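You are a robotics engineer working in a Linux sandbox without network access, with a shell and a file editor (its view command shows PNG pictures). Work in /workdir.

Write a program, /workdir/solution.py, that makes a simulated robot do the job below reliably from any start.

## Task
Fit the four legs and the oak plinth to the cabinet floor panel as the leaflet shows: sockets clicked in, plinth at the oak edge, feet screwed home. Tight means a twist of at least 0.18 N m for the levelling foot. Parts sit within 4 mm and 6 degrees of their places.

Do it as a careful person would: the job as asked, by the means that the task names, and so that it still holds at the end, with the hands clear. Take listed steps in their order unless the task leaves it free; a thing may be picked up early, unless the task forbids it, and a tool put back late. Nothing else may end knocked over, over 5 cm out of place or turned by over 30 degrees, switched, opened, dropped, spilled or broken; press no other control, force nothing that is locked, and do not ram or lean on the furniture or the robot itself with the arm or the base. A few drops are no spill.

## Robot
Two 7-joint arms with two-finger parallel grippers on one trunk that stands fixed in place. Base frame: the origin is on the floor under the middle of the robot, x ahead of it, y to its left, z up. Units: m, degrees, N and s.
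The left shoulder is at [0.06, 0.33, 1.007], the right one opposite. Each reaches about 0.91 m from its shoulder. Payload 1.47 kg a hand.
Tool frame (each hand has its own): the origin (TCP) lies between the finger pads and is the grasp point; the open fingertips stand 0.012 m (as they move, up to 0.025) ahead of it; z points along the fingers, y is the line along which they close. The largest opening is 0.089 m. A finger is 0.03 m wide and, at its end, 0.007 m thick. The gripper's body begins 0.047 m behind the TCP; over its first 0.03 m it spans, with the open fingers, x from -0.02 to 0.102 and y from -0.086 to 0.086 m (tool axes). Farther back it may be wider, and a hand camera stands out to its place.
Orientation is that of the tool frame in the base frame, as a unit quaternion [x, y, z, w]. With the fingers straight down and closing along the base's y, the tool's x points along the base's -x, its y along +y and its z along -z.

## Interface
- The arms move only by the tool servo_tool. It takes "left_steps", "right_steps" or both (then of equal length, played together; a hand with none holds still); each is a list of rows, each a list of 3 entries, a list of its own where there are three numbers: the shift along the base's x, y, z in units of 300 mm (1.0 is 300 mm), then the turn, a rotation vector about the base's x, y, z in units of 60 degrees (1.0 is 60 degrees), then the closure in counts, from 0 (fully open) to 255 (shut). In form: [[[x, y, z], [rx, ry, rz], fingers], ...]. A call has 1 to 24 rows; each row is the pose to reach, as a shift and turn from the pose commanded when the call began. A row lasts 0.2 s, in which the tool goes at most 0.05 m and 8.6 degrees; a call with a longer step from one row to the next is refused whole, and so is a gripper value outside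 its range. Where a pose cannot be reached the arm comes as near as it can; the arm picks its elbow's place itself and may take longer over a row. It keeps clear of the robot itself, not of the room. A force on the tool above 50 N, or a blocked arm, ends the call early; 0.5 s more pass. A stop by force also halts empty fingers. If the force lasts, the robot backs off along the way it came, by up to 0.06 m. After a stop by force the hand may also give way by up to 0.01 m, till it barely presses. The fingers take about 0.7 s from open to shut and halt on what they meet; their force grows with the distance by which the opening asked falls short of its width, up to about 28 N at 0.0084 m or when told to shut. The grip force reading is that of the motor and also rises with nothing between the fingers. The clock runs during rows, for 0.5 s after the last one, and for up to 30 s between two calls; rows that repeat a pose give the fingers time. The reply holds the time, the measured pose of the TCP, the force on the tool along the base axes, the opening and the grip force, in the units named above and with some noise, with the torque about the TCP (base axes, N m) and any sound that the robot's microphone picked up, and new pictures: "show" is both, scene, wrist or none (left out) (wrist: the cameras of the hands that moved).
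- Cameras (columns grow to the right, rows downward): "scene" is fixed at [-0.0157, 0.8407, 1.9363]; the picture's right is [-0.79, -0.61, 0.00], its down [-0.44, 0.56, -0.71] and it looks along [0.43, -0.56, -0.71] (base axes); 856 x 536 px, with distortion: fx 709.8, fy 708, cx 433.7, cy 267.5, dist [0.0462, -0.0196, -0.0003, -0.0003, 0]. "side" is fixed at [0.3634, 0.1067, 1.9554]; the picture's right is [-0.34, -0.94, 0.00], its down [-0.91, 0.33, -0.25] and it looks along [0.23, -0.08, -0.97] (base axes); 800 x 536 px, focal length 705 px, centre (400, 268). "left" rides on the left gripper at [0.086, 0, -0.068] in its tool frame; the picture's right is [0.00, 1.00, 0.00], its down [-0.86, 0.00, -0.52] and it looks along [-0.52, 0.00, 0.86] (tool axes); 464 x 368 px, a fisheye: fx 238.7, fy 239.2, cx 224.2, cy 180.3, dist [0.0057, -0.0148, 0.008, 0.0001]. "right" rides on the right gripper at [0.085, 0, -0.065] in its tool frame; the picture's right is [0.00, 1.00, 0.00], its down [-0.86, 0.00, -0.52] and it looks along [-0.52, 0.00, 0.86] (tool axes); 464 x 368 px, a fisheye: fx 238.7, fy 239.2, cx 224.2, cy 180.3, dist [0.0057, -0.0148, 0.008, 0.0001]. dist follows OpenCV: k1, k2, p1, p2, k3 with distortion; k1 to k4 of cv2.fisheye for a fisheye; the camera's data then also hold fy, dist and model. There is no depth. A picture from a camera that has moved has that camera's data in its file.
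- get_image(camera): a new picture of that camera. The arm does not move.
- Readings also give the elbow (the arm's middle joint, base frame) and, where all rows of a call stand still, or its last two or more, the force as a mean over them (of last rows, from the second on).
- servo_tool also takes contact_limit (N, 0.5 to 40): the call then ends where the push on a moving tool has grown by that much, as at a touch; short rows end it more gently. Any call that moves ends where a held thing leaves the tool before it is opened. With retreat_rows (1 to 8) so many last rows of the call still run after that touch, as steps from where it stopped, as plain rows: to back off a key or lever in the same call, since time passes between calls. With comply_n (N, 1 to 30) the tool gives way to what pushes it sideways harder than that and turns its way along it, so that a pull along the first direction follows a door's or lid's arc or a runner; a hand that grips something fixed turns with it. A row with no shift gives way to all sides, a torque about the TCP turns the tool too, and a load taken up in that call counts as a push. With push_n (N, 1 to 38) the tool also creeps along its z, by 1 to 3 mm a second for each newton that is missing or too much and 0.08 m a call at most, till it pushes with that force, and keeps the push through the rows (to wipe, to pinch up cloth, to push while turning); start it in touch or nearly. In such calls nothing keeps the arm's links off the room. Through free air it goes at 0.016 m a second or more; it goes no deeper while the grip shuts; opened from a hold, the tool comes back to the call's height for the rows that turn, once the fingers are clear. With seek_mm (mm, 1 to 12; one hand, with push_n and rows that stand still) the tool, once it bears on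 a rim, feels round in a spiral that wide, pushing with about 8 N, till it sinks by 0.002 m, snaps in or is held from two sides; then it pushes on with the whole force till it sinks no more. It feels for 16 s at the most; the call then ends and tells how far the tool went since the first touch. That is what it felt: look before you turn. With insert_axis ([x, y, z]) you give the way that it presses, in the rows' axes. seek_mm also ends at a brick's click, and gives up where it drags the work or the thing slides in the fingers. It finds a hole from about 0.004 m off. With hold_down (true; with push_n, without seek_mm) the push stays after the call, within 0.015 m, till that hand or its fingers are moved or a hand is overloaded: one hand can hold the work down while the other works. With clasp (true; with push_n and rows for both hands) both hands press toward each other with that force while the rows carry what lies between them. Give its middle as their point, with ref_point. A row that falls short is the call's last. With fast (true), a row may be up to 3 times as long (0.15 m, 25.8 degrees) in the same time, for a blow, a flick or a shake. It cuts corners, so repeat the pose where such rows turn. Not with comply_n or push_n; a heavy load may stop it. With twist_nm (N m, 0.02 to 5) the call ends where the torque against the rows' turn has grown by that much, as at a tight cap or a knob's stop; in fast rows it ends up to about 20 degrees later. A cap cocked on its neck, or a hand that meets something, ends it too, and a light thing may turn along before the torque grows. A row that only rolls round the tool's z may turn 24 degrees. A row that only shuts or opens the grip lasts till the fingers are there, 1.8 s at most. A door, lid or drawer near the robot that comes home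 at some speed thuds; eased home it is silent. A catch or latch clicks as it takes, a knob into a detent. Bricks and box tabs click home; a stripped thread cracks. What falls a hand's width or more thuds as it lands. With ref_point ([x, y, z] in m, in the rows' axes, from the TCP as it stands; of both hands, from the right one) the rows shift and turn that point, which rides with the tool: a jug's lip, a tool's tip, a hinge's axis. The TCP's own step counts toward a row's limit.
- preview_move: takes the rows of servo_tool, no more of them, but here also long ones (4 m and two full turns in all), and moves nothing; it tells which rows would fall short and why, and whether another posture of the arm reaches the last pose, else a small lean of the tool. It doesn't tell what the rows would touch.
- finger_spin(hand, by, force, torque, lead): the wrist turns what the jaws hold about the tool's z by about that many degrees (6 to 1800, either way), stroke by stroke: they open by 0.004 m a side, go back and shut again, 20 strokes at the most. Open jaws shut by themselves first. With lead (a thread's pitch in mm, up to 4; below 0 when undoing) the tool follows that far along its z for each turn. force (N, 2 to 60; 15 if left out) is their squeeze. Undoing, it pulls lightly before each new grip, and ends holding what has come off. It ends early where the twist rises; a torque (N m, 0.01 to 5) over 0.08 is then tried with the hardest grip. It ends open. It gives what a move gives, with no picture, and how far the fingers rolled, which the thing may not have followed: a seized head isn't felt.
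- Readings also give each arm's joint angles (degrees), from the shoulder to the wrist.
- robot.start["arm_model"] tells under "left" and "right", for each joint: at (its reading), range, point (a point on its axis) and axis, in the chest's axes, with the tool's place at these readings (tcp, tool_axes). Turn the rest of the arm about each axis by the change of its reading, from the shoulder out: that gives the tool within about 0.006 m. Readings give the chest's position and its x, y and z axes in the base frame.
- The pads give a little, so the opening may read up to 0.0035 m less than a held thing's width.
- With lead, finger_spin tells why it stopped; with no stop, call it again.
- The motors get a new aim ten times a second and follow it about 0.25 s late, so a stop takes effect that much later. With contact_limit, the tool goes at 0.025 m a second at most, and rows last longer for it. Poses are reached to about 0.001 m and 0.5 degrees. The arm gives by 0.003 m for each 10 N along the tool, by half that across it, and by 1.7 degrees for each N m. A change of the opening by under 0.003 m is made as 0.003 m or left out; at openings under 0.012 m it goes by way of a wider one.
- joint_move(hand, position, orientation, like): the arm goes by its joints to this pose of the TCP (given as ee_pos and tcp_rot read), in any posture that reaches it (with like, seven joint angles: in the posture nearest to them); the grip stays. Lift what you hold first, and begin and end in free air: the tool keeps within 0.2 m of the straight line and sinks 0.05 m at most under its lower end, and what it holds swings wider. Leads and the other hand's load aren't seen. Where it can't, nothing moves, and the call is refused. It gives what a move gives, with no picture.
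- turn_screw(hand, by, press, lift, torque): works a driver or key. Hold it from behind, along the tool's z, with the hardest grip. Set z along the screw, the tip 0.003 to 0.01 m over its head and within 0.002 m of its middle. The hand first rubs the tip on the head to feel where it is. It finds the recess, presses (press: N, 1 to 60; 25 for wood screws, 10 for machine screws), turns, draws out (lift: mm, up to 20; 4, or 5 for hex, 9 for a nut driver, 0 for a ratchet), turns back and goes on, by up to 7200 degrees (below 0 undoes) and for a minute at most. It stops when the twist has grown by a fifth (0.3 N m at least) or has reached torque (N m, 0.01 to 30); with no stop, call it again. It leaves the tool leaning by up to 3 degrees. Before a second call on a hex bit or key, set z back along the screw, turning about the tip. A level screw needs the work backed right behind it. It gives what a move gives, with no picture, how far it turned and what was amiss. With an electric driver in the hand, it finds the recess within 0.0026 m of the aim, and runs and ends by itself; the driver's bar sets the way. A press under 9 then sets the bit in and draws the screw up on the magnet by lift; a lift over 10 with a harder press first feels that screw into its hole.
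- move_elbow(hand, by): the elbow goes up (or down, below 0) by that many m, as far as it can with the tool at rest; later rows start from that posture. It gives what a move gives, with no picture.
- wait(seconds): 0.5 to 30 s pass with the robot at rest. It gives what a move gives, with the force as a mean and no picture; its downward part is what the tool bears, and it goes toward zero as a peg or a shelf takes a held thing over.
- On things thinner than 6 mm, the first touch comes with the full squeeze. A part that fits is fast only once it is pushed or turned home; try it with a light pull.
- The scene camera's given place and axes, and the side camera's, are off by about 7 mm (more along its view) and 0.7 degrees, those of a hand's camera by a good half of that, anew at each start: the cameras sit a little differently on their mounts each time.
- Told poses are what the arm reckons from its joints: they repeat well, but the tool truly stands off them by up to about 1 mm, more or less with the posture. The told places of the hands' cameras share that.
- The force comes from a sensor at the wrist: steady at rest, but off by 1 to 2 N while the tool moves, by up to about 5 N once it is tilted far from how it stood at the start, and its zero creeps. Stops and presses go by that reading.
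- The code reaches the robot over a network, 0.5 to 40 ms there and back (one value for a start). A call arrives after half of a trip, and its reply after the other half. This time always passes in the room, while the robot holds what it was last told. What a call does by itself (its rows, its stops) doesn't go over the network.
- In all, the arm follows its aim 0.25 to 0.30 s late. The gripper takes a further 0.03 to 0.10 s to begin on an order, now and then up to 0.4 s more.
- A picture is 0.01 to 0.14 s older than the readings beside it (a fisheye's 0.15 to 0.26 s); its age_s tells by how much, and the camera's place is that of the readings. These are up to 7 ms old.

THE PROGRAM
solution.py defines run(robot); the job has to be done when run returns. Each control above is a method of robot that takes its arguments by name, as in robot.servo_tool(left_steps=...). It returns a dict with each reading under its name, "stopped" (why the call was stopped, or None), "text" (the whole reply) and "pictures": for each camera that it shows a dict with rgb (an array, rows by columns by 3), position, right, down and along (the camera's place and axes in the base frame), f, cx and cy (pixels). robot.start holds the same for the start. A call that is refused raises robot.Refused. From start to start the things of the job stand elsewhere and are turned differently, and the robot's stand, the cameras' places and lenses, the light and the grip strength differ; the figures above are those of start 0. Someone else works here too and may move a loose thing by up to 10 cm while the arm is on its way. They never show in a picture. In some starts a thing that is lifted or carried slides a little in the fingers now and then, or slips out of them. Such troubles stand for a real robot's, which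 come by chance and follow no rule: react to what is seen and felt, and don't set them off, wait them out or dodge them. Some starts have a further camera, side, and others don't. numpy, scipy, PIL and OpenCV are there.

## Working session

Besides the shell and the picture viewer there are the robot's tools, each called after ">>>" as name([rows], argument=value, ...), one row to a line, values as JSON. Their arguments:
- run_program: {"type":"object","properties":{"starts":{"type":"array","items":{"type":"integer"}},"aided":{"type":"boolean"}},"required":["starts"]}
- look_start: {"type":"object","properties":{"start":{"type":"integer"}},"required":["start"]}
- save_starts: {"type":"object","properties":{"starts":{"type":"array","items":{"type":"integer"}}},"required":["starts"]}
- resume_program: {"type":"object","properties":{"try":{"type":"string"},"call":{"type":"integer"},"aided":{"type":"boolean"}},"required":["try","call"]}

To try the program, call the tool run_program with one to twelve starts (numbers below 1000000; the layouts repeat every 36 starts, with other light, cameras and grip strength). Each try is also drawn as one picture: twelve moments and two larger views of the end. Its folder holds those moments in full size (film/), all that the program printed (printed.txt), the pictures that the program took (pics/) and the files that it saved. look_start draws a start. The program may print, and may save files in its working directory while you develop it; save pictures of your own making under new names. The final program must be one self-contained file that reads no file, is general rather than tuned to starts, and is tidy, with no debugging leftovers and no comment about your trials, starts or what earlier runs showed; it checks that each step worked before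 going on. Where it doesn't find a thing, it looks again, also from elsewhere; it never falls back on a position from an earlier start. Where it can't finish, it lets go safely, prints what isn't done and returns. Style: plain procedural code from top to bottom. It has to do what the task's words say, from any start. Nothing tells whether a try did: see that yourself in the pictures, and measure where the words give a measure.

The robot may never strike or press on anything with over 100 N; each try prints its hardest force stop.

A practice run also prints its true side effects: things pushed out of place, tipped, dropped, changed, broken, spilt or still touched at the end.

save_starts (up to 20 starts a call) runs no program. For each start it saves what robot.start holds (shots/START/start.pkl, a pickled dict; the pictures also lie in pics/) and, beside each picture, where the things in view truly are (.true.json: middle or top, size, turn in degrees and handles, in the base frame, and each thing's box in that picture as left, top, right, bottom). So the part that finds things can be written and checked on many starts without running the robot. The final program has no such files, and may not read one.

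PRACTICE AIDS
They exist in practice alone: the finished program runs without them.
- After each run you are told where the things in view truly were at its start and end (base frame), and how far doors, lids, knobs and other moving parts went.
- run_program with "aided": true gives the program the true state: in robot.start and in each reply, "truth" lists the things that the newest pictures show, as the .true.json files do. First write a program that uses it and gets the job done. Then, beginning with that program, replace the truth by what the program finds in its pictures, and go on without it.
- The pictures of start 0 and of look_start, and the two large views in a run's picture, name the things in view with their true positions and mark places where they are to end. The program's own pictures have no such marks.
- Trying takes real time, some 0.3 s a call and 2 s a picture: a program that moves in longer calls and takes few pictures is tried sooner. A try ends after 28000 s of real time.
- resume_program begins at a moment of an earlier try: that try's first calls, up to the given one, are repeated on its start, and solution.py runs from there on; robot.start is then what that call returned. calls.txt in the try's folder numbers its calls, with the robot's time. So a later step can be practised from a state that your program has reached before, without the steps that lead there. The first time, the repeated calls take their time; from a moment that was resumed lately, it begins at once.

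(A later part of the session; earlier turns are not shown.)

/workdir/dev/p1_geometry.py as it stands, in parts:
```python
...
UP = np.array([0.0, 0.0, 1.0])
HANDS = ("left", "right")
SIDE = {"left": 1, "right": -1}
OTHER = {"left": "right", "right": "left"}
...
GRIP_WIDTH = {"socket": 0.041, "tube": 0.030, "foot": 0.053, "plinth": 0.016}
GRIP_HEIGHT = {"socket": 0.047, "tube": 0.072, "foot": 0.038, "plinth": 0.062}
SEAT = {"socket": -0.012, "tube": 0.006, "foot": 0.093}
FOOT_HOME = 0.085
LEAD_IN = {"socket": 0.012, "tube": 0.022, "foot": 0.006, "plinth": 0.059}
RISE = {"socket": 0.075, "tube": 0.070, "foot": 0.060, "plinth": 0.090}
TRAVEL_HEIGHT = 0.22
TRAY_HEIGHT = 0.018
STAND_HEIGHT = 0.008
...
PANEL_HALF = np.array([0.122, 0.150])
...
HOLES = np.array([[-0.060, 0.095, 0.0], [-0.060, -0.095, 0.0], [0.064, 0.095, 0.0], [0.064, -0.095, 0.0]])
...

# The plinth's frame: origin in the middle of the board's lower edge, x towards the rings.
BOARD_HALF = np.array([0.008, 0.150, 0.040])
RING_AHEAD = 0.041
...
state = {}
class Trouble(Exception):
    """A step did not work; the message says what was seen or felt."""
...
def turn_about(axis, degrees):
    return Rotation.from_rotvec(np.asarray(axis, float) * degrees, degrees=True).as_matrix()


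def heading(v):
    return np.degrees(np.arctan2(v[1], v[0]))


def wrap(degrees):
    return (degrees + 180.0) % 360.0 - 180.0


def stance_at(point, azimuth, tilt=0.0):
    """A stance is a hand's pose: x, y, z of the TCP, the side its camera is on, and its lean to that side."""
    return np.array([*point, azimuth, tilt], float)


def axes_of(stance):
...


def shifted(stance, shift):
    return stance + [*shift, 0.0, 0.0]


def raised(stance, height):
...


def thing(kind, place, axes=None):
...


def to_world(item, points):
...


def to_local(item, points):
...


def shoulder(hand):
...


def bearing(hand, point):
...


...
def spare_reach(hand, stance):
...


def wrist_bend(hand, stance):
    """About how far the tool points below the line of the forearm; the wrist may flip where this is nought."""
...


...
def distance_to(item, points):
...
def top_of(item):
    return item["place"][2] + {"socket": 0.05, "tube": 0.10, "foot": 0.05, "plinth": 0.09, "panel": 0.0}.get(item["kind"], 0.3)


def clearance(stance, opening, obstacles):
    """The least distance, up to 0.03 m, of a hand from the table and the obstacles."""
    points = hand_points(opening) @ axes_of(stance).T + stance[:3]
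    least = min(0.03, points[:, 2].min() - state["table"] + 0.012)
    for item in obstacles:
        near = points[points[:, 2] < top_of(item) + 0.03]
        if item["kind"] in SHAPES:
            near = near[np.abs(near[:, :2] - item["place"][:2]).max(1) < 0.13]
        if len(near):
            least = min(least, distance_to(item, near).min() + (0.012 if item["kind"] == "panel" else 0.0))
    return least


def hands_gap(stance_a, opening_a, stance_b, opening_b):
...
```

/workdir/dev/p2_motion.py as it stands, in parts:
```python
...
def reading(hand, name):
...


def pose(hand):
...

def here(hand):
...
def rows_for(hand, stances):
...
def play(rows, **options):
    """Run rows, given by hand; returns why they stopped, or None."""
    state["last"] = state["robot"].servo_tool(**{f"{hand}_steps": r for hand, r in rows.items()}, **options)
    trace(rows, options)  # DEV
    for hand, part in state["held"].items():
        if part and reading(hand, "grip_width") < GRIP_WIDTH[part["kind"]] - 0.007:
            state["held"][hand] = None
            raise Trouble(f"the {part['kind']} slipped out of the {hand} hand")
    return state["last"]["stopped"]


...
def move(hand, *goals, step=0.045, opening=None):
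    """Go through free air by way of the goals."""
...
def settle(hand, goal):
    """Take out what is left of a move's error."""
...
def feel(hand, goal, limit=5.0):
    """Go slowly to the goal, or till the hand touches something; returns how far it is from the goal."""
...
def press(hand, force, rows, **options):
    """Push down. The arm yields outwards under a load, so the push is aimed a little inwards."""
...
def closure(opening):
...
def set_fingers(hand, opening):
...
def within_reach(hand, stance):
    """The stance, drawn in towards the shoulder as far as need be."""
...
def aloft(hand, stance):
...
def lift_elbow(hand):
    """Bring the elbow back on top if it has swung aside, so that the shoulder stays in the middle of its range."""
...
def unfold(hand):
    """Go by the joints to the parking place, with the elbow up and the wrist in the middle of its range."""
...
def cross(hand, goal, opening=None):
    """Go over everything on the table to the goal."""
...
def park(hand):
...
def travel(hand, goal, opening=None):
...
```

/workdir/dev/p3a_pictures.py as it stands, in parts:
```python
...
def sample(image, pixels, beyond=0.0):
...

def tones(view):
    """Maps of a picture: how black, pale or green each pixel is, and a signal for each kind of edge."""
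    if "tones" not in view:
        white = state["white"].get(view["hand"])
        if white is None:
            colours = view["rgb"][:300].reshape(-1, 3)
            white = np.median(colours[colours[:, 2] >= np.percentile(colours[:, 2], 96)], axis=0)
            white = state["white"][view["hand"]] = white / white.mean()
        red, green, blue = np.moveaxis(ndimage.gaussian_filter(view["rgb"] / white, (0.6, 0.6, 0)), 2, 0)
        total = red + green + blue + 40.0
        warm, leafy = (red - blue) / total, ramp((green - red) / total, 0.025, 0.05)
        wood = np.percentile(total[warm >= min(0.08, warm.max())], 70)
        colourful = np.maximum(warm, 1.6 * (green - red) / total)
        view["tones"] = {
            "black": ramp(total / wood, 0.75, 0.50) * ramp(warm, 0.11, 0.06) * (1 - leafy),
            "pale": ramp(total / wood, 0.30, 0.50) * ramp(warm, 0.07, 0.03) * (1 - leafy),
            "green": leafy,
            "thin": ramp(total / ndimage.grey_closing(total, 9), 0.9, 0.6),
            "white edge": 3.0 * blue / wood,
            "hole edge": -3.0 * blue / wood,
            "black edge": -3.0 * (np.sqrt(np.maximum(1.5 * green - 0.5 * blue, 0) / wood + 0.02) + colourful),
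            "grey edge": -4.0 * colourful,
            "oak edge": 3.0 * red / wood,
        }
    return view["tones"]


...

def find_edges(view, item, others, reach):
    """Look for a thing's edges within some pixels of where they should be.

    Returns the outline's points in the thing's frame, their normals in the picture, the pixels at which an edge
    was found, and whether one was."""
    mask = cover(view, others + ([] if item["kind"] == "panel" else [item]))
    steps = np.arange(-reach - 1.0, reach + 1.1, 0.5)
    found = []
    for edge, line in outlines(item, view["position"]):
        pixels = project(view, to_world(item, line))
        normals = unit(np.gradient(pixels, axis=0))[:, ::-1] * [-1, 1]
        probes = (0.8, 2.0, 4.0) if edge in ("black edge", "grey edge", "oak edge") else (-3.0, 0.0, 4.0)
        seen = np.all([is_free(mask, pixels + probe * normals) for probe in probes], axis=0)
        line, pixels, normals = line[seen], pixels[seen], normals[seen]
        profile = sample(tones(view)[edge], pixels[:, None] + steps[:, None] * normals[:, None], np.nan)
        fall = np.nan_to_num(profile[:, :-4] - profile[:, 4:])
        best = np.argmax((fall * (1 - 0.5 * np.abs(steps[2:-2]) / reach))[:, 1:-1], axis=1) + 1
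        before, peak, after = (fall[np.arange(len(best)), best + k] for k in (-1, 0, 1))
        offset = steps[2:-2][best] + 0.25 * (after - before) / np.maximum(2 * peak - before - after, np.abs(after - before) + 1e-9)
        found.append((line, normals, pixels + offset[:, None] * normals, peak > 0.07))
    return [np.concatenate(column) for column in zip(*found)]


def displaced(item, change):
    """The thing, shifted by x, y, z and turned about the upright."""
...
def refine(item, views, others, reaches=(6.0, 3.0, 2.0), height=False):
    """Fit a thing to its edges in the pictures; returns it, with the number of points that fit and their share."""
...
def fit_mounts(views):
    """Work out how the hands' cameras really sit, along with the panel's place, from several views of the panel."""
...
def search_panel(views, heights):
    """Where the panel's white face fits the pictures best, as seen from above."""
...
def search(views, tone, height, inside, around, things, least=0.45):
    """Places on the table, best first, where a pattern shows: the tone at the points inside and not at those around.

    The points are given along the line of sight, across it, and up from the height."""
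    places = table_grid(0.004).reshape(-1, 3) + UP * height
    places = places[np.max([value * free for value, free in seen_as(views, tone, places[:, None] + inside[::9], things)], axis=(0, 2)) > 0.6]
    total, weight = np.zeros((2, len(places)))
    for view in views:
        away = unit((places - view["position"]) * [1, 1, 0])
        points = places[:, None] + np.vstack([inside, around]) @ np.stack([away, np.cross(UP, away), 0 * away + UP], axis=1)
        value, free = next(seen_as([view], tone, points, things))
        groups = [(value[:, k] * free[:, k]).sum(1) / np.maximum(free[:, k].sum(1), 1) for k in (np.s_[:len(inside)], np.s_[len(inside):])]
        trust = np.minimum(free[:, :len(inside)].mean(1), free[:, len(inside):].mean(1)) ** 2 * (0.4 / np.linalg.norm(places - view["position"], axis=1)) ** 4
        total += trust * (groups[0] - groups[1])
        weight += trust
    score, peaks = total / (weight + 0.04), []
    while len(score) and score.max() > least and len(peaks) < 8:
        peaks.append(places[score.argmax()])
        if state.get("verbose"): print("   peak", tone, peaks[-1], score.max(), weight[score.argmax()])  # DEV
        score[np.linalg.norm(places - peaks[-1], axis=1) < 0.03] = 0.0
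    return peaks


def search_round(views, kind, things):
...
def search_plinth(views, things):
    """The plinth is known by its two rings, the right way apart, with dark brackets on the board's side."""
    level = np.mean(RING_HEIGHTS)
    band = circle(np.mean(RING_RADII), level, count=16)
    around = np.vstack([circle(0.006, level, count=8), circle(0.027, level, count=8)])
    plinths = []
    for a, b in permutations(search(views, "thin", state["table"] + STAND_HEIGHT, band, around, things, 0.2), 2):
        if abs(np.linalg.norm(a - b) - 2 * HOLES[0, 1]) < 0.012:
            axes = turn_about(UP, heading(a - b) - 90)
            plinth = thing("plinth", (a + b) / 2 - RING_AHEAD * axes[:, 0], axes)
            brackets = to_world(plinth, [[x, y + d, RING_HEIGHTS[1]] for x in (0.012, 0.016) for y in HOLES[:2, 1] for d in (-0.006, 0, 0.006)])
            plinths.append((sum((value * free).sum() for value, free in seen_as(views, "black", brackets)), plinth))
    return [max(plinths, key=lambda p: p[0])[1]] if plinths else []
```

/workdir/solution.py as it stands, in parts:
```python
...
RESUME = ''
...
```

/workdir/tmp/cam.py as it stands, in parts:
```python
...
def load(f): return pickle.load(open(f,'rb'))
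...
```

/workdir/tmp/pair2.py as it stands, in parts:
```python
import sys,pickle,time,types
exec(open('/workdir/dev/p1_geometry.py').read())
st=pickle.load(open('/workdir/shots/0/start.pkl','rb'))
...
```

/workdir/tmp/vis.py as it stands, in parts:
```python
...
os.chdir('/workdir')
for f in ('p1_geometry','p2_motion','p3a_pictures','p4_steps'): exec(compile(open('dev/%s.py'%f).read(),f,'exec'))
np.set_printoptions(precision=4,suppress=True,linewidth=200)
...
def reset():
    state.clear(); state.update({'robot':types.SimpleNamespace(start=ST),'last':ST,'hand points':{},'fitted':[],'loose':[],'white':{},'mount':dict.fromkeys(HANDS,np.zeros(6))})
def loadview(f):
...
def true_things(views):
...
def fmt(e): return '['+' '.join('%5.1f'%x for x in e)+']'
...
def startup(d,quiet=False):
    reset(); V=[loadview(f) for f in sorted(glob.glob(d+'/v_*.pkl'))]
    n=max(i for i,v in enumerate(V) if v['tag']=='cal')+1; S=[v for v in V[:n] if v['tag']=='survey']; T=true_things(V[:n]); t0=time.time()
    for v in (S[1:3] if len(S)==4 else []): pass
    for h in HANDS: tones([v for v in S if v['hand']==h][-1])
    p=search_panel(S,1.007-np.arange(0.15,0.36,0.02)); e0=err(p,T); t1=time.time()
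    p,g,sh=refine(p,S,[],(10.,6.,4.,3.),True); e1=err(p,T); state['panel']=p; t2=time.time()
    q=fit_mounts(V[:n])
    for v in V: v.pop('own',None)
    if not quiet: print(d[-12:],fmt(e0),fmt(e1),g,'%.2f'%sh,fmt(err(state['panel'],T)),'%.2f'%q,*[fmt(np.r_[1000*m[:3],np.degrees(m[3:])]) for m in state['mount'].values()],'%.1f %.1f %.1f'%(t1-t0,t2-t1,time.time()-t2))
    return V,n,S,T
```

View /workdir/tmp/a.png

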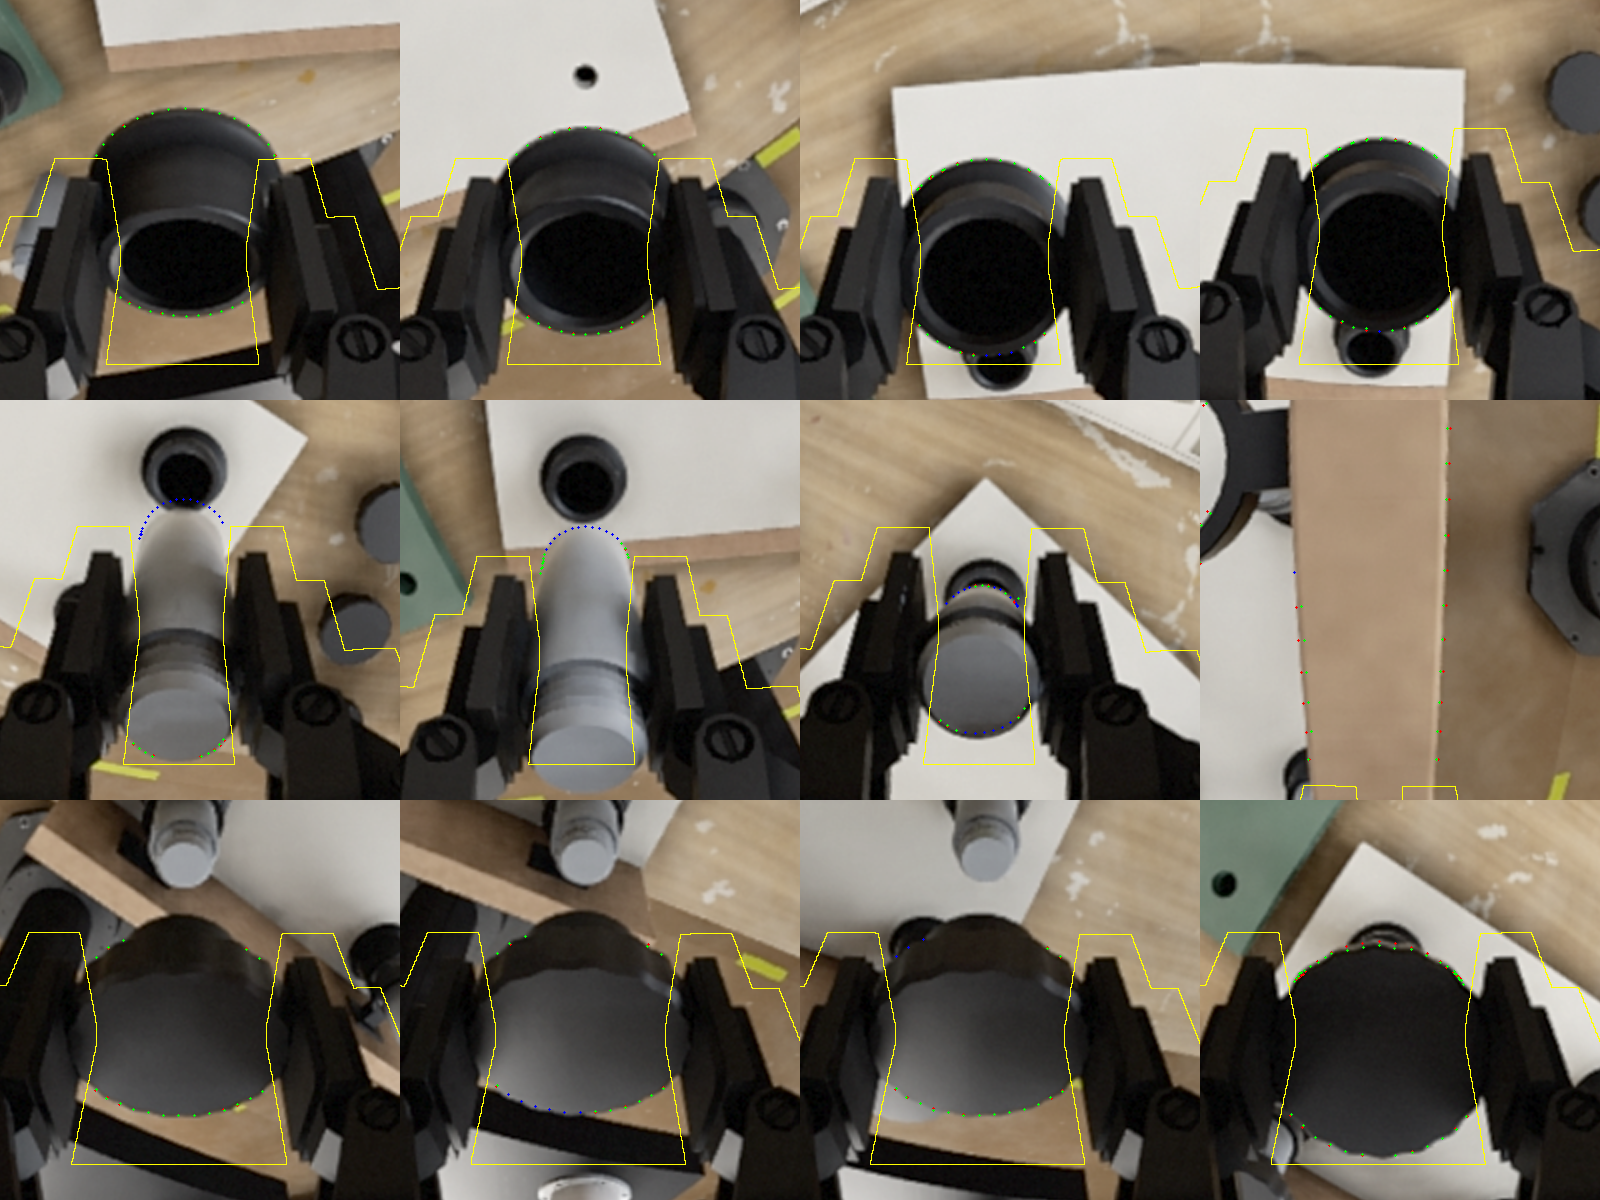

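```bash
cd /workdir && python3 - <<'E'
p='dev/p3a_pictures.py'; s=open(p).read()
s=s.replace('''        white = state["white"].get(view["hand"])
        if white is None:
            colours = view["rgb"][:300].reshape(-1, 3)
            white = np.median(colours[colours[:, 2] >= np.percentile(colours[:, 2], 96)], axis=0)
            white = state["white"][view["hand"]] = white / white.mean()
        red, green, blue = np.moveaxis(ndimage.gaussian_filter(view["rgb"] / white, (0.6, 0.6, 0)), 2, 0)
''','''        balanced = view["rgb"] / state["white"][view["hand"]]
        red, green, blue = np.moveaxis(ndimage.gaussian_filter(balanced, (0.6, 0.6, 0)), 2, 0)
''')
s=s.replace('''def tones(view):''','''def whitest(views):
    """The colour that white has in these pictures."""
    colours = np.vstack([view["rgb"][:int(view["cy"] + 0.5 * view["fy"])].reshape(-1, 3) for view in views])
    white = np.median(colours[colours[:, 2] >= np.percentile(colours[:, 2], 96)], axis=0) + 1.0
    return white / white.mean()


def tones(view):''')
s=s.replace('''        profile = sample(tones(view)[edge], pixels[:, None] + steps[:, None] * normals[:, None], np.nan)
        fall = np.nan_to_num(profile[:, :-4] - profile[:, 4:])
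''','''        across = pixels[:, None] + steps[:, None] * normals[:, None]
        fall = drop(tones(view)[edge], across)
        if edge == "grey edge":
            fall += 0.4 * np.abs(drop(tones(view)["white edge"], across))
''')
s=s.replace('''def find_edges(''','''def drop(signal, across):
    profile = sample(signal, across, np.nan)
    return np.nan_to_num(profile[:, :-4] - profile[:, 4:])


def find_edges(''')
s=s.replace("least and len(peaks) < 8","least and len(peaks) < 16")
s=s.replace('''    return [max(plinths, key=lambda p: p[0])[1]] if plinths else []''','''    return [plinth for _, plinth in sorted(plinths, key=lambda pair: -pair[0])[:3]]''')
open(p,'w').write(s)
p='tmp/vis.py'; s=open(p).read()
s=s.replace("    for h in HANDS: tones([v for v in S if v['hand']==h][-1])\n","    for h in HANDS: state['white'][h]=whitest([v for v in S if v['hand']==h])\n").replace("'p3a_pictures',","'p3a_pictures','p3b_looking',").replace("'fitted':[],","'fitted':[],'fixtures':{},")
open(p,'w').write(s)
p='dev/p2_motion.py'; s=open(p).read()
s=s.replace('''    trace(rows, options)  # DEV
    for hand, part''','''    trace(rows, options)  # DEV
    state["snapped"] |= "snap" in state["last"]["text"].partition("heard")[2]
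    for hand, part''')
open(p,'w').write(s)
p='dev/p1_geometry.py'; s=open(p).read()
s=s.replace('''"plinth": 0.09, "panel": 0.0}.get(item["kind"], 0.3)''','''"plinth": 0.09}.get(item["kind"], 0.02)''')
s=s.replace('''TRAVEL_HEIGHT = 0.22
''','''LOOK_FROM = {"socket": 0.030, "tube": 0.055, "foot": 0.030, "plinth": 0.055}
WANTED = {"socket": 4, "tube": 4, "plinth": 1, "foot": 4}
TRAVEL_HEIGHT = 0.22
''')
s=s.replace('''
# The plinth's frame''','''WORK_PLACE = np.array([0.63, -0.015])  # with the panel here, both hands reach every leg

# The plinth's frame''')
s=s.replace('''(0.012 if item["kind"] == "panel" else 0.0))''','''(0.0 if item["kind"] in WANTED else 0.012))''')
open(p,'w').write(s)
E
cat > dev/p3b_looking.py <<'E'
# ---------------------------------------------------------------- looking

def load_of(hand):
    """The part in a hand, where it is now."""
    part = state["held"][hand]
    if part:
        position, axes = pose(hand)
        return thing(part["kind"], position + axes @ part["in hand"]["place"], axes @ part["in hand"]["axes"])
    return None


def take_picture(hand):
    state["last"] = state["robot"].wait(seconds=0.5)
    reply = state["robot"].get_image(camera=hand)
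    view = dict(reply["pictures"][hand], hand=hand, tool=pose(hand), opening=reading(hand, "grip_width"), load=load_of(hand))
    keep(view, reply)  # DEV
    return view


def look_for_panel(view):
    panel, good, share = refine(state["panel"], [view], state["loose"], (12.0, 6.0, 3.0, 2.0))
    report("panel", panel, good, share)  # DEV
    if good < 50 or share < 0.8:
        raise Trouble("the panel is not seen where it was")
    state["panel"] = panel


def look_for_part(hand, part):
    """Make sure that a loose part is still under the hand, and note just where."""
    others = [p for p in state["loose"] if p is not part] + fitted_parts()
    found, good, share = refine(part, [take_picture(hand)], others)
    report("part", found, good, share)  # DEV
    if good < 20 or share < 0.62 or np.linalg.norm(found["place"] - part["place"]) > 0.006:
        raise Trouble(f"the {part['kind']} is not seen where it was")
    part.update(found)


def look_over_table(lookouts):
    """Pictures from both hands. A lookout is how far ahead and aside of the shoulder, how far swung and how far tilted."""
    views = []
    for hand in HANDS:
        park(OTHER[hand])
        for ahead, aside, swing, tilt in lookouts:
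            place = shoulder(hand) + [ahead, aside * SIDE[hand], 0.0]
            cross(hand, stance_at(place, 0.5 * bearing(hand, place) + swing * SIDE[hand], tilt), 0.088)
            views.append(take_picture(hand))
    return views


def look_round_panel():
    """Pictures of the panel from several sides, with both hands."""
    views, middle = [], state["panel"]["place"]
    for hand in HANDS[::-1]:
        park(OTHER[hand])
        for swing, tilt, distance in ((-55, 46, 0.33), (0, 14, 0.30), (55, 46, 0.33)):
            stance = stance_at(middle, bearing(hand, middle) + swing * SIDE[hand], tilt)
            sight = np.array([0.086, 0.0, -0.068]) + distance * np.array([-0.52, 0.0, 0.86])
            cross(hand, within_reach(hand, shifted(stance, -axes_of(stance) @ sight)))
            views.append(take_picture(hand))
    return views


def set_up_cameras(views):
    """Find the table's height and put the cameras' colours and mounts right, with the panel as the gauge."""
    state["white"] = {hand: whitest([v for v in views if v["hand"] == hand]) for hand in HANDS}
    state["mount"] = {hand: np.zeros(6) for hand in HANDS}
    panel = search_panel(views, shoulder("left")[2] - np.arange(0.19, 0.34, 0.02))
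    state["panel"], good, share = refine(panel, views, [], (10.0, 6.0, 4.0, 3.0), height=True)
    report("first", state["panel"], good, share)  # DEV
    if good < 100:
        return False
    views += look_round_panel()
    return fit_mounts(views) > 0.85


def find_panel(views):
    guesses = (state["panel"], search_panel(views, [state["panel"]["place"][2]]))
    panel, good, share = max((refine(g, views, [], (10.0, 6.0, 3.0, 2.0)) for g in guesses), key=lambda fit: fit[1])
    report("panel", panel, good, share)  # DEV
    if good > 100 and share > 0.7:
        state["panel"] = panel
    return state["panel"] is panel


def find_parts(views):
    """Note the loose parts that the pictures show; returns whether they are all there."""
    loose = []
    for kind in ("plinth", "socket", "foot", "tube"):
        missing, known = WANTED[kind] - count(kind), fitted_parts() + loose
        if not missing:
            continue
        hidden = known + [state["panel"]]
        guesses = search_plinth(views, hidden) if kind == "plinth" else search_round(views, kind, hidden)
        rivals = [] if kind == "plinth" else guesses[:missing]
        fits = [refine(guess, views, known + [g for g in rivals if g is not guess]) for guess in guesses]
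        for part, good, share in sorted(fits, key=lambda fit: -fit[2]):
            report("loose", part, good, share)  # DEV
            apart = all(np.linalg.norm((p["place"] - part["place"])[:2]) > 0.028 for p in loose)
            if good >= 40 and share > 0.55 and apart and sum(p["kind"] == kind for p in loose) < missing:
                loose.append(part)
    state["loose"] = loose
    return len(loose) + len(fitted_parts()) == sum(WANTED.values())


def note_fixtures():
    """The sockets' tray and the plinth's stand lie under those parts as they are first seen."""
    sockets = np.array([p["place"] for p in state["loose"] if p["kind"] == "socket"])
    if len(sockets) == WANTED["socket"]:
        tray = thing("tray", [*sockets.mean(0)[:2], state["table"]])
        state["fixtures"].setdefault("tray", dict(tray, half=[*(np.ptp(sockets[:, :2], axis=0) / 2 + 0.037), TRAY_HEIGHT]))
    for plinth in [p for p in state["loose"] if p["kind"] == "plinth"]:
        state["fixtures"].setdefault("stand", dict(plinth, kind="stand", half=[0.022, 0.125, 0.020]))


def survey():
    """Find the panel and the loose parts; what doesn't show is looked for from elsewhere."""
    views = []
    for lookouts in (((0.53, 0.06, 0, 33), (0.53, -0.20, 0, 22)), ((0.55, 0.17, -35, 30), (0.58, -0.08, 40, 33)),
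                     ((0.52, -0.04, 0, 8), (0.60, -0.26, -25, 40))):
        views += look_over_table(lookouts)
        state["cameras set"] = state["cameras set"] or set_up_cameras(views)
        panel_seen = state["cameras set"] and find_panel(views)
        if panel_seen and find_parts(views):
            break
    if not panel_seen:
        raise Trouble("the panel is not to be seen")
    note_fixtures()


E
cat > dev/p4_steps.py <<'E'
# ---------------------------------------------------------------- what stands where

def count(kind):
    return sum(k == kind for k, _ in state["fitted"])


def panel_turn():
    return heading(state["panel"]["axes"][:, 0])


def seat_of(kind, leg, panel=None):
    """A part as it sits on the panel."""
    panel = panel or state["panel"]
    if kind == "plinth":
        return thing(kind, to_world(panel, [HOLES[0, 0] - RING_AHEAD, 0, 0]), panel["axes"])
    height = FOOT_HOME if kind == "foot" and ("run down", leg) in state["fitted"] else SEAT[kind]
    return thing(kind, to_world(panel, HOLES[leg] + UP * height))


def fitted_parts(but_leg=None, panel=None):
    return [seat_of(kind, leg, panel) for kind, leg in state["fitted"]
            if kind in WANTED and (leg != but_leg or kind == "plinth")]


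def obstacles(but_part=None, but_leg=None):
    loose = [p for p in state["loose"] if p is not but_part]
    return [state["panel"], *state["fixtures"].values(), *fitted_parts(but_leg), *loose]


def grip_point(part):
    return part["place"] + UP * GRIP_HEIGHT[part["kind"]]


def open_for(kind):
    return GRIP_WIDTH[kind] + 0.020


# ---------------------------------------------------------------- planning

def best_stance(hand, part, tilt, things):
    """The stance on a part, at this tilt, that is best for room and reach: its score, below 0 for none, and itself."""
    kind, point = part["kind"], grip_point(part)
    offsets = sorted(range(-110, 111, 10), key=abs)
    if kind == "plinth":
        offsets = [wrap(heading(part["axes"][:, 0]) - 90 * SIDE[OTHER[hand]] - bearing(hand, point))]
    best = (-1.0, None)
    for offset in offsets:
        stance = stance_at(point, bearing(hand, point) + offset, tilt)
        spare = min(spare_reach(hand, stance), spare_reach(hand, raised(stance, RISE[kind])))
        if abs(offset) > 135 or spare < 0.004 or wrist_bend(hand, aloft(hand, stance)) < 10:
            continue
        bonus = 0.3 * min(spare, 0.02) + 1e-4 * min(wrist_bend(hand, stance), 15) - 2e-5 * abs(offset) - 1e-4 * tilt
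        if 0.03 + bonus > best[0]:
            gap = min(clearance(raised(stance, h), open_for(kind), things) for h in (0.0, 0.03))
            score = min(gap, 0.015) + 0.015 + bonus
            if gap > 0.004 and score > best[0]:
                best = (score, stance)
    return best


def plan_carry(kind):
    """The part to take next, its leg, the hand and the stances at both ends; None where no part can be brought."""
    parts = [p for p in state["loose"] if p["kind"] == kind]
    legs = [leg for leg in range(WANTED[kind]) if (kind, leg) not in state["fitted"]]
    if not parts:
        raise Trouble(f"no loose {kind} is to be seen")
    plans = {(i, j): (-1.0,) for i in range(len(parts)) for j in range(len(legs))}
    for hand in HANDS:
        for tilt in (0, 15, 25, 32, 39, 46):
            grasps = [best_stance(hand, part, tilt, obstacles(but_part=part)) for part in parts]
            places = [best_stance(hand, seat_of(kind, leg), tilt, obstacles(but_leg=leg)) for leg in legs]
            for i, j in plans:
                score = min(grasps[i][0], places[j][0])
                if score > plans[i, j][0]:
                    plans[i, j] = (score, parts[i], legs[j], hand, grasps[i][1], places[j][1])
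    pairings = [list(zip(range(len(parts)), order)) for order in permutations(range(len(legs)), len(parts))]
    pairing = max(pairings, key=lambda pairs: sum(plans[pair][0] for pair in pairs))
    best = max((plans[pair] for pair in pairing), key=lambda plan: plan[0])
    return best[1:] if best[0] > 0 else None


def moved_panel(change, share=1.0):
    return displaced(state["panel"], share * np.asarray(change))


def plan_slide():
    """The shift and turn that take the panel nearest to the work place without its meeting anything."""
    wanted = np.array([*(WORK_PLACE - state["panel"]["place"][:2]), 0.0, -panel_turn()])
    corners = np.array([(1, 1), (1, -1), (-1, -1), (-1, 1), (1, 1)]) * PANEL_HALF
    rim = np.vstack([np.linspace([*a, -0.004], [*b, -0.004], 30) for a, b in zip(corners, corners[1:])])
    others = state["loose"] + list(state["fixtures"].values())

    def room(change, share):
        return min([distance_to(item, to_world(moved_panel(change, share), rim)).min() for item in others] + [0.012])

    changes = [wanted * [x, y, 0, turn] for x in (1, 0.75, 0.5, 0) for y in (1, 0.66, 0.33, 0) for turn in (1, 0.5, 0)]
    for change in sorted(changes, key=lambda c: np.linalg.norm((wanted - c) * [1, 1, 0, 0.002])):
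        if all(room(change, share) > room(change, 0.0) - 0.003 for share in (0.25, 0.5, 0.75, 1.0)):
            return change


def plan_turning(turner, leg, hold):
    """The stance in which a hand can twist a foot, clear of the other hand that holds its tube."""
    point, best = grip_point(seat_of("foot", leg)), (0.0, None)
    for tilt in (15, 22, 30, 38):
        for azimuth in range(-130, 131, 10):
            sweep = [stance_at(point, azimuth - a, tilt) for a in (0, 20, 40)]
            if min(spare_reach(turner, raised(s, 0.04)) for s in sweep) > 0.008:
                gap = min(min(hands_gap(s, 0.066, hold, 0.03), clearance(s, 0.066, obstacles(but_leg=leg)) + 0.01) for s in sweep)
                best = max(best, (gap + 2e-4 * (38 - tilt), sweep[0]), key=lambda b: b[0])
    if best[1] is None:
        raise Trouble("there is no room to twist a foot")
    return best[1]


# ---------------------------------------------------------------- handling

def take(hand, part, grasp):
    kind = part["kind"]
    turn = heading(part["axes"][:, 0])
    travel(hand, raised(grasp, RISE[kind]), open_for(kind))
    move(hand, raised(grasp, LOOK_FROM[kind]))
    look_for_part(hand, part)
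    grasp = stance_at(grip_point(part), grasp[3] + wrap(heading(part["axes"][:, 0]) - turn), grasp[4])
    if feel(hand, grasp) > 0.003:
        raise Trouble(f"the hand met something on its way down to the {kind}")
    settle(hand, grasp)
    look_for_part(hand, part)
    if abs(set_fingers(hand, 0.0) - GRIP_WIDTH[kind]) > 0.004:
        raise Trouble(f"the fingers did not close on the {kind}")
    position, axes = pose(hand)
    part["in hand"] = thing(kind, (grasp[:3] - UP * GRIP_HEIGHT[kind] - position) @ axes, axes.T @ part["axes"])
    part["taken at"] = grasp
    state["held"][hand] = part
    state["loose"] = [p for p in state["loose"] if p is not part]
    move(hand, raised(grasp, RISE[kind]), step=0.02)


def let_go(hand, kind):
    state["held"][hand] = None
    set_fingers(hand, open_for(kind))
    move(hand, within_reach(hand, raised(here(hand), RISE[kind])), step=0.025)


def put_back(hand):
    """Stand the held part where it was taken from."""
    kind, place = state["held"][hand]["kind"], state["held"][hand]["taken at"]
    travel(hand, raised(place, RISE[kind]))
    move(hand, raised(place, 0.035))
    feel(hand, raised(place, -0.008), 4.0)
    press(hand, 8.0, 5)
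    press(hand, 1.0, 4)
    let_go(hand, kind)


def bring(hand, kind, leg, place):
    """Carry the held part over its seat, as the panel is seen now; returns the stance in which it would sit."""
    behind = -0.003 * place[4] * turn_about(UP, place[3])[:, 0]
    travel(hand, aloft(hand, shifted(place, behind)))
    turn = panel_turn()
    look_for_panel(take_picture(hand))
    place = stance_at(grip_point(seat_of(kind, leg)), place[3] + panel_turn() - turn, place[4])
    over = raised(place, LEAD_IN[kind] + 0.020)
    move(hand, aloft(hand, place), raised(place, RISE[kind]), over, step=0.03)
    settle(hand, over)
    return place


def is_fast(hand):
    """Try the held part with a light pull."""
    start, slack = here(hand), reading(hand, "wrist_force")[2]
    feel(hand, raised(start, 0.004), 3.0)
    pull = slack - reading(hand, "wrist_force")[2]
    feel(hand, start, 10.0)
    return pull > 3.0


def insert(hand, kind, place):
    state["snapped"] = False
    feel(hand, raised(place, -0.003), 4.0)
    for options in ({}, {"seek_mm": 6}):
        if here(hand)[2] > place[2] + 0.6 * LEAD_IN[kind]:
            press(hand, 9.0, 4, **options)
    if here(hand)[2] > place[2] + 0.6 * LEAD_IN[kind] + 0.002:
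        raise Trouble(f"the {kind} did not go in")
    for force in (30.0, 38.0) if kind == "socket" else (10.0,):
        if not state["snapped"]:
            press(hand, force, 7 if kind == "socket" else 4)
    press(hand, 1.0, 4)
    log("inserted", kind, "off", here(hand) - place, state["snapped"])  # DEV
    if kind == "socket" and not (state["snapped"] or is_fast(hand)):
        raise Trouble("the socket did not click in")
    if kind != "socket" and not -0.004 < here(hand)[2] - place[2] < 0.006:
        raise Trouble(f"the {kind} does not sit at its height")


def slide_panel():
    """Slide the panel towards the work place by its two front legs, one in each hand; returns whether it went."""
    kind, change = "tube" if count("tube") == 4 else "socket", plan_slide()
    if np.linalg.norm(change * [1, 1, 0, 0.003]) < 0.012 or not {(kind, 0), (kind, 1)} <= set(state["fitted"]):
        return False

    def stances(share):
        panel = moved_panel(change, share)
        height = 0.064 if kind == "tube" else GRIP_HEIGHT[kind] + SEAT[kind]
        return {hand: stance_at(to_world(panel, HOLES[leg] + UP * height), heading(panel["axes"][:, 0]) - 35 * SIDE[hand], 22)
                for leg, hand in enumerate(HANDS)}

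    for hand in HANDS:
        move(hand, aloft(hand, here(hand)))
    for hand in sorted(HANDS, key=lambda h: np.linalg.norm(here(h)[:3] - state["panel"]["place"])):
        goal = stances(0.0)[hand]
        cross(hand, raised(goal, RISE[kind]), open_for(kind))
        if feel(hand, goal) > 0.004:
            raise Trouble(f"the {hand} hand met something on its way down to the leg")
    if any(abs(set_fingers(hand, 0.0) - GRIP_WIDTH[kind]) > 0.004 for hand in HANDS):
        raise Trouble("the fingers did not close on the leg")
    steps = [stances(0.5 - 0.5 * np.cos(np.pi * k / 14)) for k in range(1, 15)]
    play({hand: rows_for(hand, [s[hand] for s in steps]) for hand in HANDS})
    state["panel"] = moved_panel(change)
    for hand in HANDS:
        set_fingers(hand, open_for(kind))
    for hand in HANDS:
        move(hand, aloft(hand, here(hand)), step=0.03)
    park("left")
    look_for_panel(take_picture("right"))
    return True


# ---------------------------------------------------------------- the steps

def fit_part(kind):
    if kind == "plinth":
        slide_panel()
    plan = plan_carry(kind) or (slide_panel() and plan_carry(kind))
    if not plan:
        raise Trouble(f"no {kind} can be brought to its place")
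    part, leg, hand, grasp, place = plan
    log("PLAN", kind, leg, hand, grasp, place)  # DEV
    take(hand, part, grasp)
    insert(hand, kind, bring(hand, kind, leg, place))
    state["fitted"].append((kind, leg))
    let_go(hand, kind)


def run_down(leg):
    """Spin a foot down its thread with one hand, bearing on it so that the tube stays."""
    hand = HANDS[leg % 2]
    point = grip_point(seat_of("foot", leg))
    travel(hand, aloft(hand, stance_at(point, bearing(hand, point) + 60.0)), 0.067)
    look_for_panel(take_picture(hand))
    point = grip_point(seat_of("foot", leg)) - UP * 0.004
    start = stance_at(point, bearing(hand, point) + 120.0)
    move(hand, raised(start, 0.04))
    if feel(hand, start) > 0.003:
        raise Trouble("the hand met something on its way down to the foot")
    settle(hand, start)
    turns = [[0, 0, -k * 23.5 / 60] for k in range(11)]
    rows = [[[0, 0, 0], turn, 255] for turn in turns[:1] + turns] + [[[0, 0, 0], turn, closure(0.067)] for turn in turns[::-1]]
    for _ in range(5):
        play({hand: rows}, push_n=12.0)
    move(hand, within_reach(hand, raised(here(hand), 0.05)), step=0.025)
    view = take_picture(hand)
    look_for_panel(view)
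    foot, good, share = refine(thing("foot", to_world(state["panel"], HOLES[leg] + UP * FOOT_HOME)), [view], [], height=True)
    report("spun", foot, good, share)  # DEV
    if good < 20 or to_local(state["panel"], foot["place"])[2] > FOOT_HOME + 0.003:
        raise Trouble("the foot has not gone down its thread")
    state["fitted"].append(("run down", leg))


def twist(turner, start):
    """Turn a foot in small steps, stroke by stroke, till it bears enough of a twist; returns whether it does."""
    for _ in range(12):
        slack = reading(turner, "ft_torque")[2]
        if abs(set_fingers(turner, 0.0) - GRIP_WIDTH["foot"]) > 0.004:
            raise Trouble("the fingers did not close on the foot")
        most = 0.0
        for _ in range(7):
            if most < ENOUGH_TWIST:
                play({turner: [[[0, 0, 0], [0, 0, -6 / 60], 255]] * 2})
                most = max(most, reading(turner, "ft_torque")[2] - slack)
        log("TWIST", most)  # DEV
        set_fingers(turner, 0.066)
        if most >= ENOUGH_TWIST:
            return True
        move(turner, start)
    return False


def tighten(leg):
    """Hold a tube from the side with one hand and screw its foot home with the other."""
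    holder, turner = HANDS[leg % 2], HANDS[1 - leg % 2]
    point = to_world(state["panel"], HOLES[leg] + UP * 0.068)
    hold = stance_at(point, panel_turn() - SIDE[holder] * (120 if leg < 2 else 95), 88)
    along = axes_of(hold)[:, 2]
    hold = shifted(hold, -0.012 * along)
    start, back = plan_turning(turner, leg, hold), shifted(hold, -0.05 * along)
    if here(holder)[4] < 60:
        travel(holder, stance_at(back[:3] + UP * 0.12, back[3], 30), 0.044)
    move(holder, raised(back, 0.10))
    lift_elbow(holder)
    move(holder, raised(back, 0.03))
    if feel(holder, back) > 0.004 or feel(holder, hold) > 0.004:
        raise Trouble("the hand met something on its way to the tube")
    settle(holder, hold)
    if abs(set_fingers(holder, 0.0) - GRIP_WIDTH["tube"]) > 0.003:
        raise Trouble("the fingers did not close on the tube")
    cross(turner, raised(start, 0.04), 0.066)
    if feel(turner, start) > 0.006:
        raise Trouble("the hand met something on its way down to the foot")
    settle(turner, start)
    if not twist(turner, start):
        raise Trouble("the foot does not get tight")
    state["fitted"].append(("tight", leg))
    move(turner, raised(here(turner), 0.04), step=0.02)
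    park(turner)
    set_fingers(holder, 0.044)
    move(holder, back, raised(back, 0.10), step=0.02)
    if leg >= 2:
        move(holder, stance_at(back[:3] + UP * 0.12, back[3], 30))


def next_step():
    for kind, wanted in WANTED.items():
        if count(kind) < wanted:
            return fit_part(kind)
    if count("run down") < 4:
        return run_down([leg for leg in (1, 3, 2, 0) if ("run down", leg) not in state["fitted"]][0])
    return tighten([leg for leg in (0, 2, 1, 3) if ("tight", leg) not in state["fitted"]][0])


def back_off():
    """Get both hands out of the work, empty."""
    for hand in HANDS:
        if not state["held"][hand] and state["fingers"][hand] == 255:
            set_fingers(hand, reading(hand, "grip_width") + 0.014)
    for hand in sorted(HANDS, key=lambda h: here(h)[4]):
        stance = here(hand)
        if stance[4] > 60:
            park(OTHER[hand])
            back = shifted(stance, -0.05 * axes_of(stance)[:, 2])
            move(hand, back, raised(back, 0.10), stance_at(back[:3] + UP * 0.12, back[3], 30), step=0.02)
        move(hand, aloft(hand, here(hand)), step=0.025)
    for hand in HANDS:
        if state["held"][hand]:
            put_back(hand)
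        park(hand)


def run(robot):
    state.update({"robot": robot, "last": robot.start, "hand points": {}, "fingers": dict.fromkeys(HANDS, 0),
                  "held": dict.fromkeys(HANDS), "fitted": [], "loose": [], "fixtures": {}, "snapped": False,
                  "cameras set": False})
    state["table"] = shoulder("left")[2] - TRAVEL_HEIGHT - 0.03
    troubles, lost = 0, True
    if not resumed():  # DEV
      for hand in sorted(HANDS, key=lambda h: -SIDE[h] * reading(h, "ee_pos")[1]):
        unfold(hand)
    else:  # DEV
        lost = False  # DEV
    while count("tight") < 4 and troubles < 3:
        try:
            if lost:
                back_off()
                survey()
            checkpoint(len(state["fitted"]))  # DEV
            next_step()
            troubles, lost = 0, False
        except (Trouble, robot.Refused) as trouble:
            print(f"{trouble}; looking again")
            log("TROUBLE", trouble)  # DEV
            troubles, lost = troubles + 1, True
        except Exception as error:  # DEV
            import traceback  # DEV
            log(traceback.format_exc())  # DEV
            print("ERROR", repr(error))  # DEV
            return  # DEV
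    try:
        back_off()
    except (Trouble, robot.Refused) as trouble:
        print(trouble)
    undone = [f"{wanted - count(step)} x {step}" for step, wanted in {**WANTED, "tight": 4}.items() if count(step) < wanted]
    print("Not done: " + ", ".join(undone) if undone else "All four legs and the plinth are fitted.")
E
sed -i 's/^TRAVEL_HEIGHT = 0.22$/ENOUGH_TWIST = 0.33\nTRAVEL_HEIGHT = 0.22/' dev/p1_geometry.py
cat > dev/p0_dev.py <<'E'
import pickle, time, os, sys
np.set_printoptions(precision=4, suppress=True, linewidth=220)
DEV = {"n": 0, "calls": 0, "log": open("log.txt", "w"), "truth": []}
NAMES = {"leg socket": "socket", "leg tube": "tube", "levelling foot": "foot", "oak plinth": "plinth", "cabinet floor panel": "panel"}
HALF = {"socket": 0.020, "tube": 0.0465, "foot": 0.017, "panel": -0.009, "plinth": 0.04}


def log(*a):
    print(*a, file=DEV["log"], flush=True)


def trace(rows, options):
    r = state["last"]
    DEV["calls"] += 1
    extra = [l[:90] for l in r["text"].split("\n") if not l.startswith(("time", "left_", "right_", "chest", "left joints allow", "right joints allow", "truth", "stopped"))]
    options = " ".join("%s=%s" % (k[:4], v) for k, v in options.items() if k != "insert_axis") if isinstance(options, dict) else options
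    for h in rows:
        log("  #%d t=%.1f %s n=%d" % (DEV["calls"], r["time"], h[0].upper(), len(rows[h])), "[%.4f %.4f %.4f %.1f %.1f]" % tuple(here(h)), "F", r[h + "_wrist_force"], "Tz", r[h + "_ft_torque"][2], "w", r[h + "_grip_width"], "g", r[h + "_grip_force"], options or "", "STOP " + r["stopped"].replace("stopped in ", "").replace("the force on the tool changed by as much as was asked", "touch").split("; the commanded")[0] if r["stopped"] else "", extra or "", "q", " ".join("%.0f" % a for a in r[h + "_joint angles"]))


def true_thing(t):
    kind = NAMES.get(t["name"], t["name"])
    axes = turn_about(UP, t["yaw"] + 90 if kind == "plinth" else wrap(2 * (t["yaw"] + 90)) / 2 if kind == "panel" else 0)
    return dict(thing(kind, np.array(t["centre"]) - UP * HALF.get(kind, 0) - (0.028 * axes[:, 0] if kind == "plinth" else 0), axes), tilt=t["tilt"])


def keep(view, reply):
    DEV["calls"] += 2
    DEV["n"] += 1
    hand, tag = view["hand"], sys._getframe(2).f_code.co_name
    tag = {"look_over_table": "survey", "look_round_panel": "cal", "look_for_part": "part"}.get(tag, tag)
    pic = dict(view, tcp=state["last"][hand + "_ee_pos"], quat=state["last"][hand + "_tcp_rot"], width=view["opening"], truth=reply.get("truth") or [], tag=tag, world={k: state.get(k) for k in ("panel", "loose", "fitted", "held", "table", "mount", "white")})
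    pickle.dump(pic, open("v_%03d_%s_%s.pkl" % (DEV["n"], hand[0], tag), "wb"))
    log("  #%d picture %d %s %s" % (DEV["calls"], DEV["n"], hand, tag))
    now = [true_thing(t) for t in pic["truth"]]
    DEV["truth"] = now + (DEV["truth"] if tag in ("survey", "cal") else [])
    for t in now:
        if t["tilt"] > 5 and t["kind"] in HALF:
            log("TILTED", t["kind"], t["place"], t["tilt"])
    if view["load"]:
        for t in now:
            if t["kind"] == view["load"]["kind"] and np.linalg.norm(t["place"] - view["load"]["place"]) < 0.04:
                log("INHAND", t["kind"], np.round(1000 * (t["place"] - view["load"]["place"]), 1), t["tilt"])


def report(what, item, good, share):
    c = [t for t in DEV["truth"] if t["kind"] == item["kind"]]
    t = min(c, key=lambda t: np.linalg.norm(t["place"] - item["place"])) if c else None
    log("SEEN", what, item["kind"], item["place"], "%.1f" % heading(item["axes"][:, 0]), good, "%.2f" % share, *(["err", np.round(1000 * (item["place"] - t["place"]), 1), "%.1f" % wrap(heading(item["axes"][:, 0]) - heading(t["axes"][:, 0]))] if t else []))


def checkpoint(tag):
    log("CHECKPOINT", tag, DEV["calls"])
    pickle.dump({k: v for k, v in state.items() if k not in ("robot", "last", "hand points")}, open("state_%s_%d.pkl" % (tag, DEV["calls"]), "wb"))


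def resumed():
    if RESUME:
        state.update(pickle.loads(RESUME))
    return bool(RESUME)


E
cat > build.sh <<'E'
#!/bin/bash
# build.sh [resume state file]
cd /workdir
{ cat dev/p1_geometry.py; python3 -c "import sys; print('RESUME =', repr(open(sys.argv[1],'rb').read()) if sys.argv[1] else None)" "$1"; cat dev/p0_dev.py dev/p2_motion.py dev/p3a_pictures.py dev/p3b_looking.py dev/p4_steps.py; } > solution.py
python3 -m py_compile solution.py
E
./build.sh && cat > tmp/planall.py <<'E'
from vis import *
log=lambda *a:None
for s in map(int,sys.argv[1:]) if sys.argv[1:] else range(36):
    reset(); state['table']=0.74
    T=[t for f in glob.glob(f'/workdir/shots/{s}/pics/*.true.json') for t in json.load(open(f))['things']]
    for t in true_things([{'truth':T}]):
        if t['kind']=='panel': state['panel']=t
        else: state['loose'].append(t)
    note_fixtures(); o='%2d '%s; t0=time.time()
    for kind,n in WANTED.items():
        for k in range(n):
            plan=None if kind=='plinth' else plan_carry(kind)
            if not plan:
                c=plan_slide(); state['panel']=moved_panel(c); o+=' S%s'%fmt([*(1000*(state['panel']['place'][:2]-WORK_PLACE)),panel_turn()]).replace('  ',' '); plan=plan_carry(kind)
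            if not plan: o+=' NONE'; break
            part,leg,h,g,pc=plan
            o+=' %d%s%02d/%02d'%(leg,h[0].upper(),g[4],1000*min(clearance(g,open_for(kind),obstacles(part)),clearance(pc,open_for(kind),obstacles(but_leg=leg))))
            state['loose']=[p for p in state['loose'] if p is not part]; state['fitted'].append((kind,leg))
    if 'NONE' in o or o.count('S')>1 or s<3 or 'S[ 0.0 0.0 0.0]' not in o.replace('-0.0',' 0.0').replace('  ',' '): print(o,'%.1fs'%(time.time()-t0))
E
cd tmp && python3 planall.py; python3 t6.py | cut -c1-150 | grep tube
```

```text
 0  0L00/21 1L25/21 2L25/21 3R32/12 1R00/30 0L00/14 3R15/30 2L25/30 S[ 0.0  0.0  0.0] 0R00/22 0R00/30 1R00/30 3R15/28 2R32/26 5.1s
 1  0L00/19 1L15/22 2L15/22 3R32/17 0L00/14 3R15/19 1L15/30 2L15/30 S[ 0.0  0.0 -0.0] 0R00/22 0R00/30 1R00/30 3R00/30 2R25/27 5.2s
 2  0L00/21 1L15/20 2L25/21 3L39/20 3R00/30 0L00/19 1L15/15 2R25/30 S[ 0.0  0.0 -0.0] 0R00/22 0R00/30 1R00/30 3R00/30 2R25/27 5.2s
18  0L15/21 1L32/19 2L32/21 S[ 0.0 -25.5  0.0] 3L32/13 3R00/29 0L00/30 1L00/17 2L00/30 S[ 0.0  0.0  0.0] 0R00/22 0R00/30 1R00/30 3R00/30 2R39/26 6.0s
29  0L00/15 2L25/19 1L32/21 S[ 0.0 -44.9 -0.0] 3L25/09 0L00/29 3R15/21 1L15/30 2L15/30 S[ 0.0  0.0  0.0] 0R00/22 0R00/30 1R00/30 3R00/30 2R32/26 5.7s
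     tube 16 mean [  0.2  -0.6] sd [  0.7   0.6] min n 82 share 0.96 | neg max share [(6.45, 59.0, 0.578, 0.009), (14.37, 53.0, 0.482, 0.015), (63.215
   attube 16 mean [  0.2  -0.5] sd [  0.8   0.6] min n 54 share 0.82 | neg max share [(3.625, 55.0, 0.753, 0.005), (8.859, 55.0, 0.591, 0.015), (6.747
```

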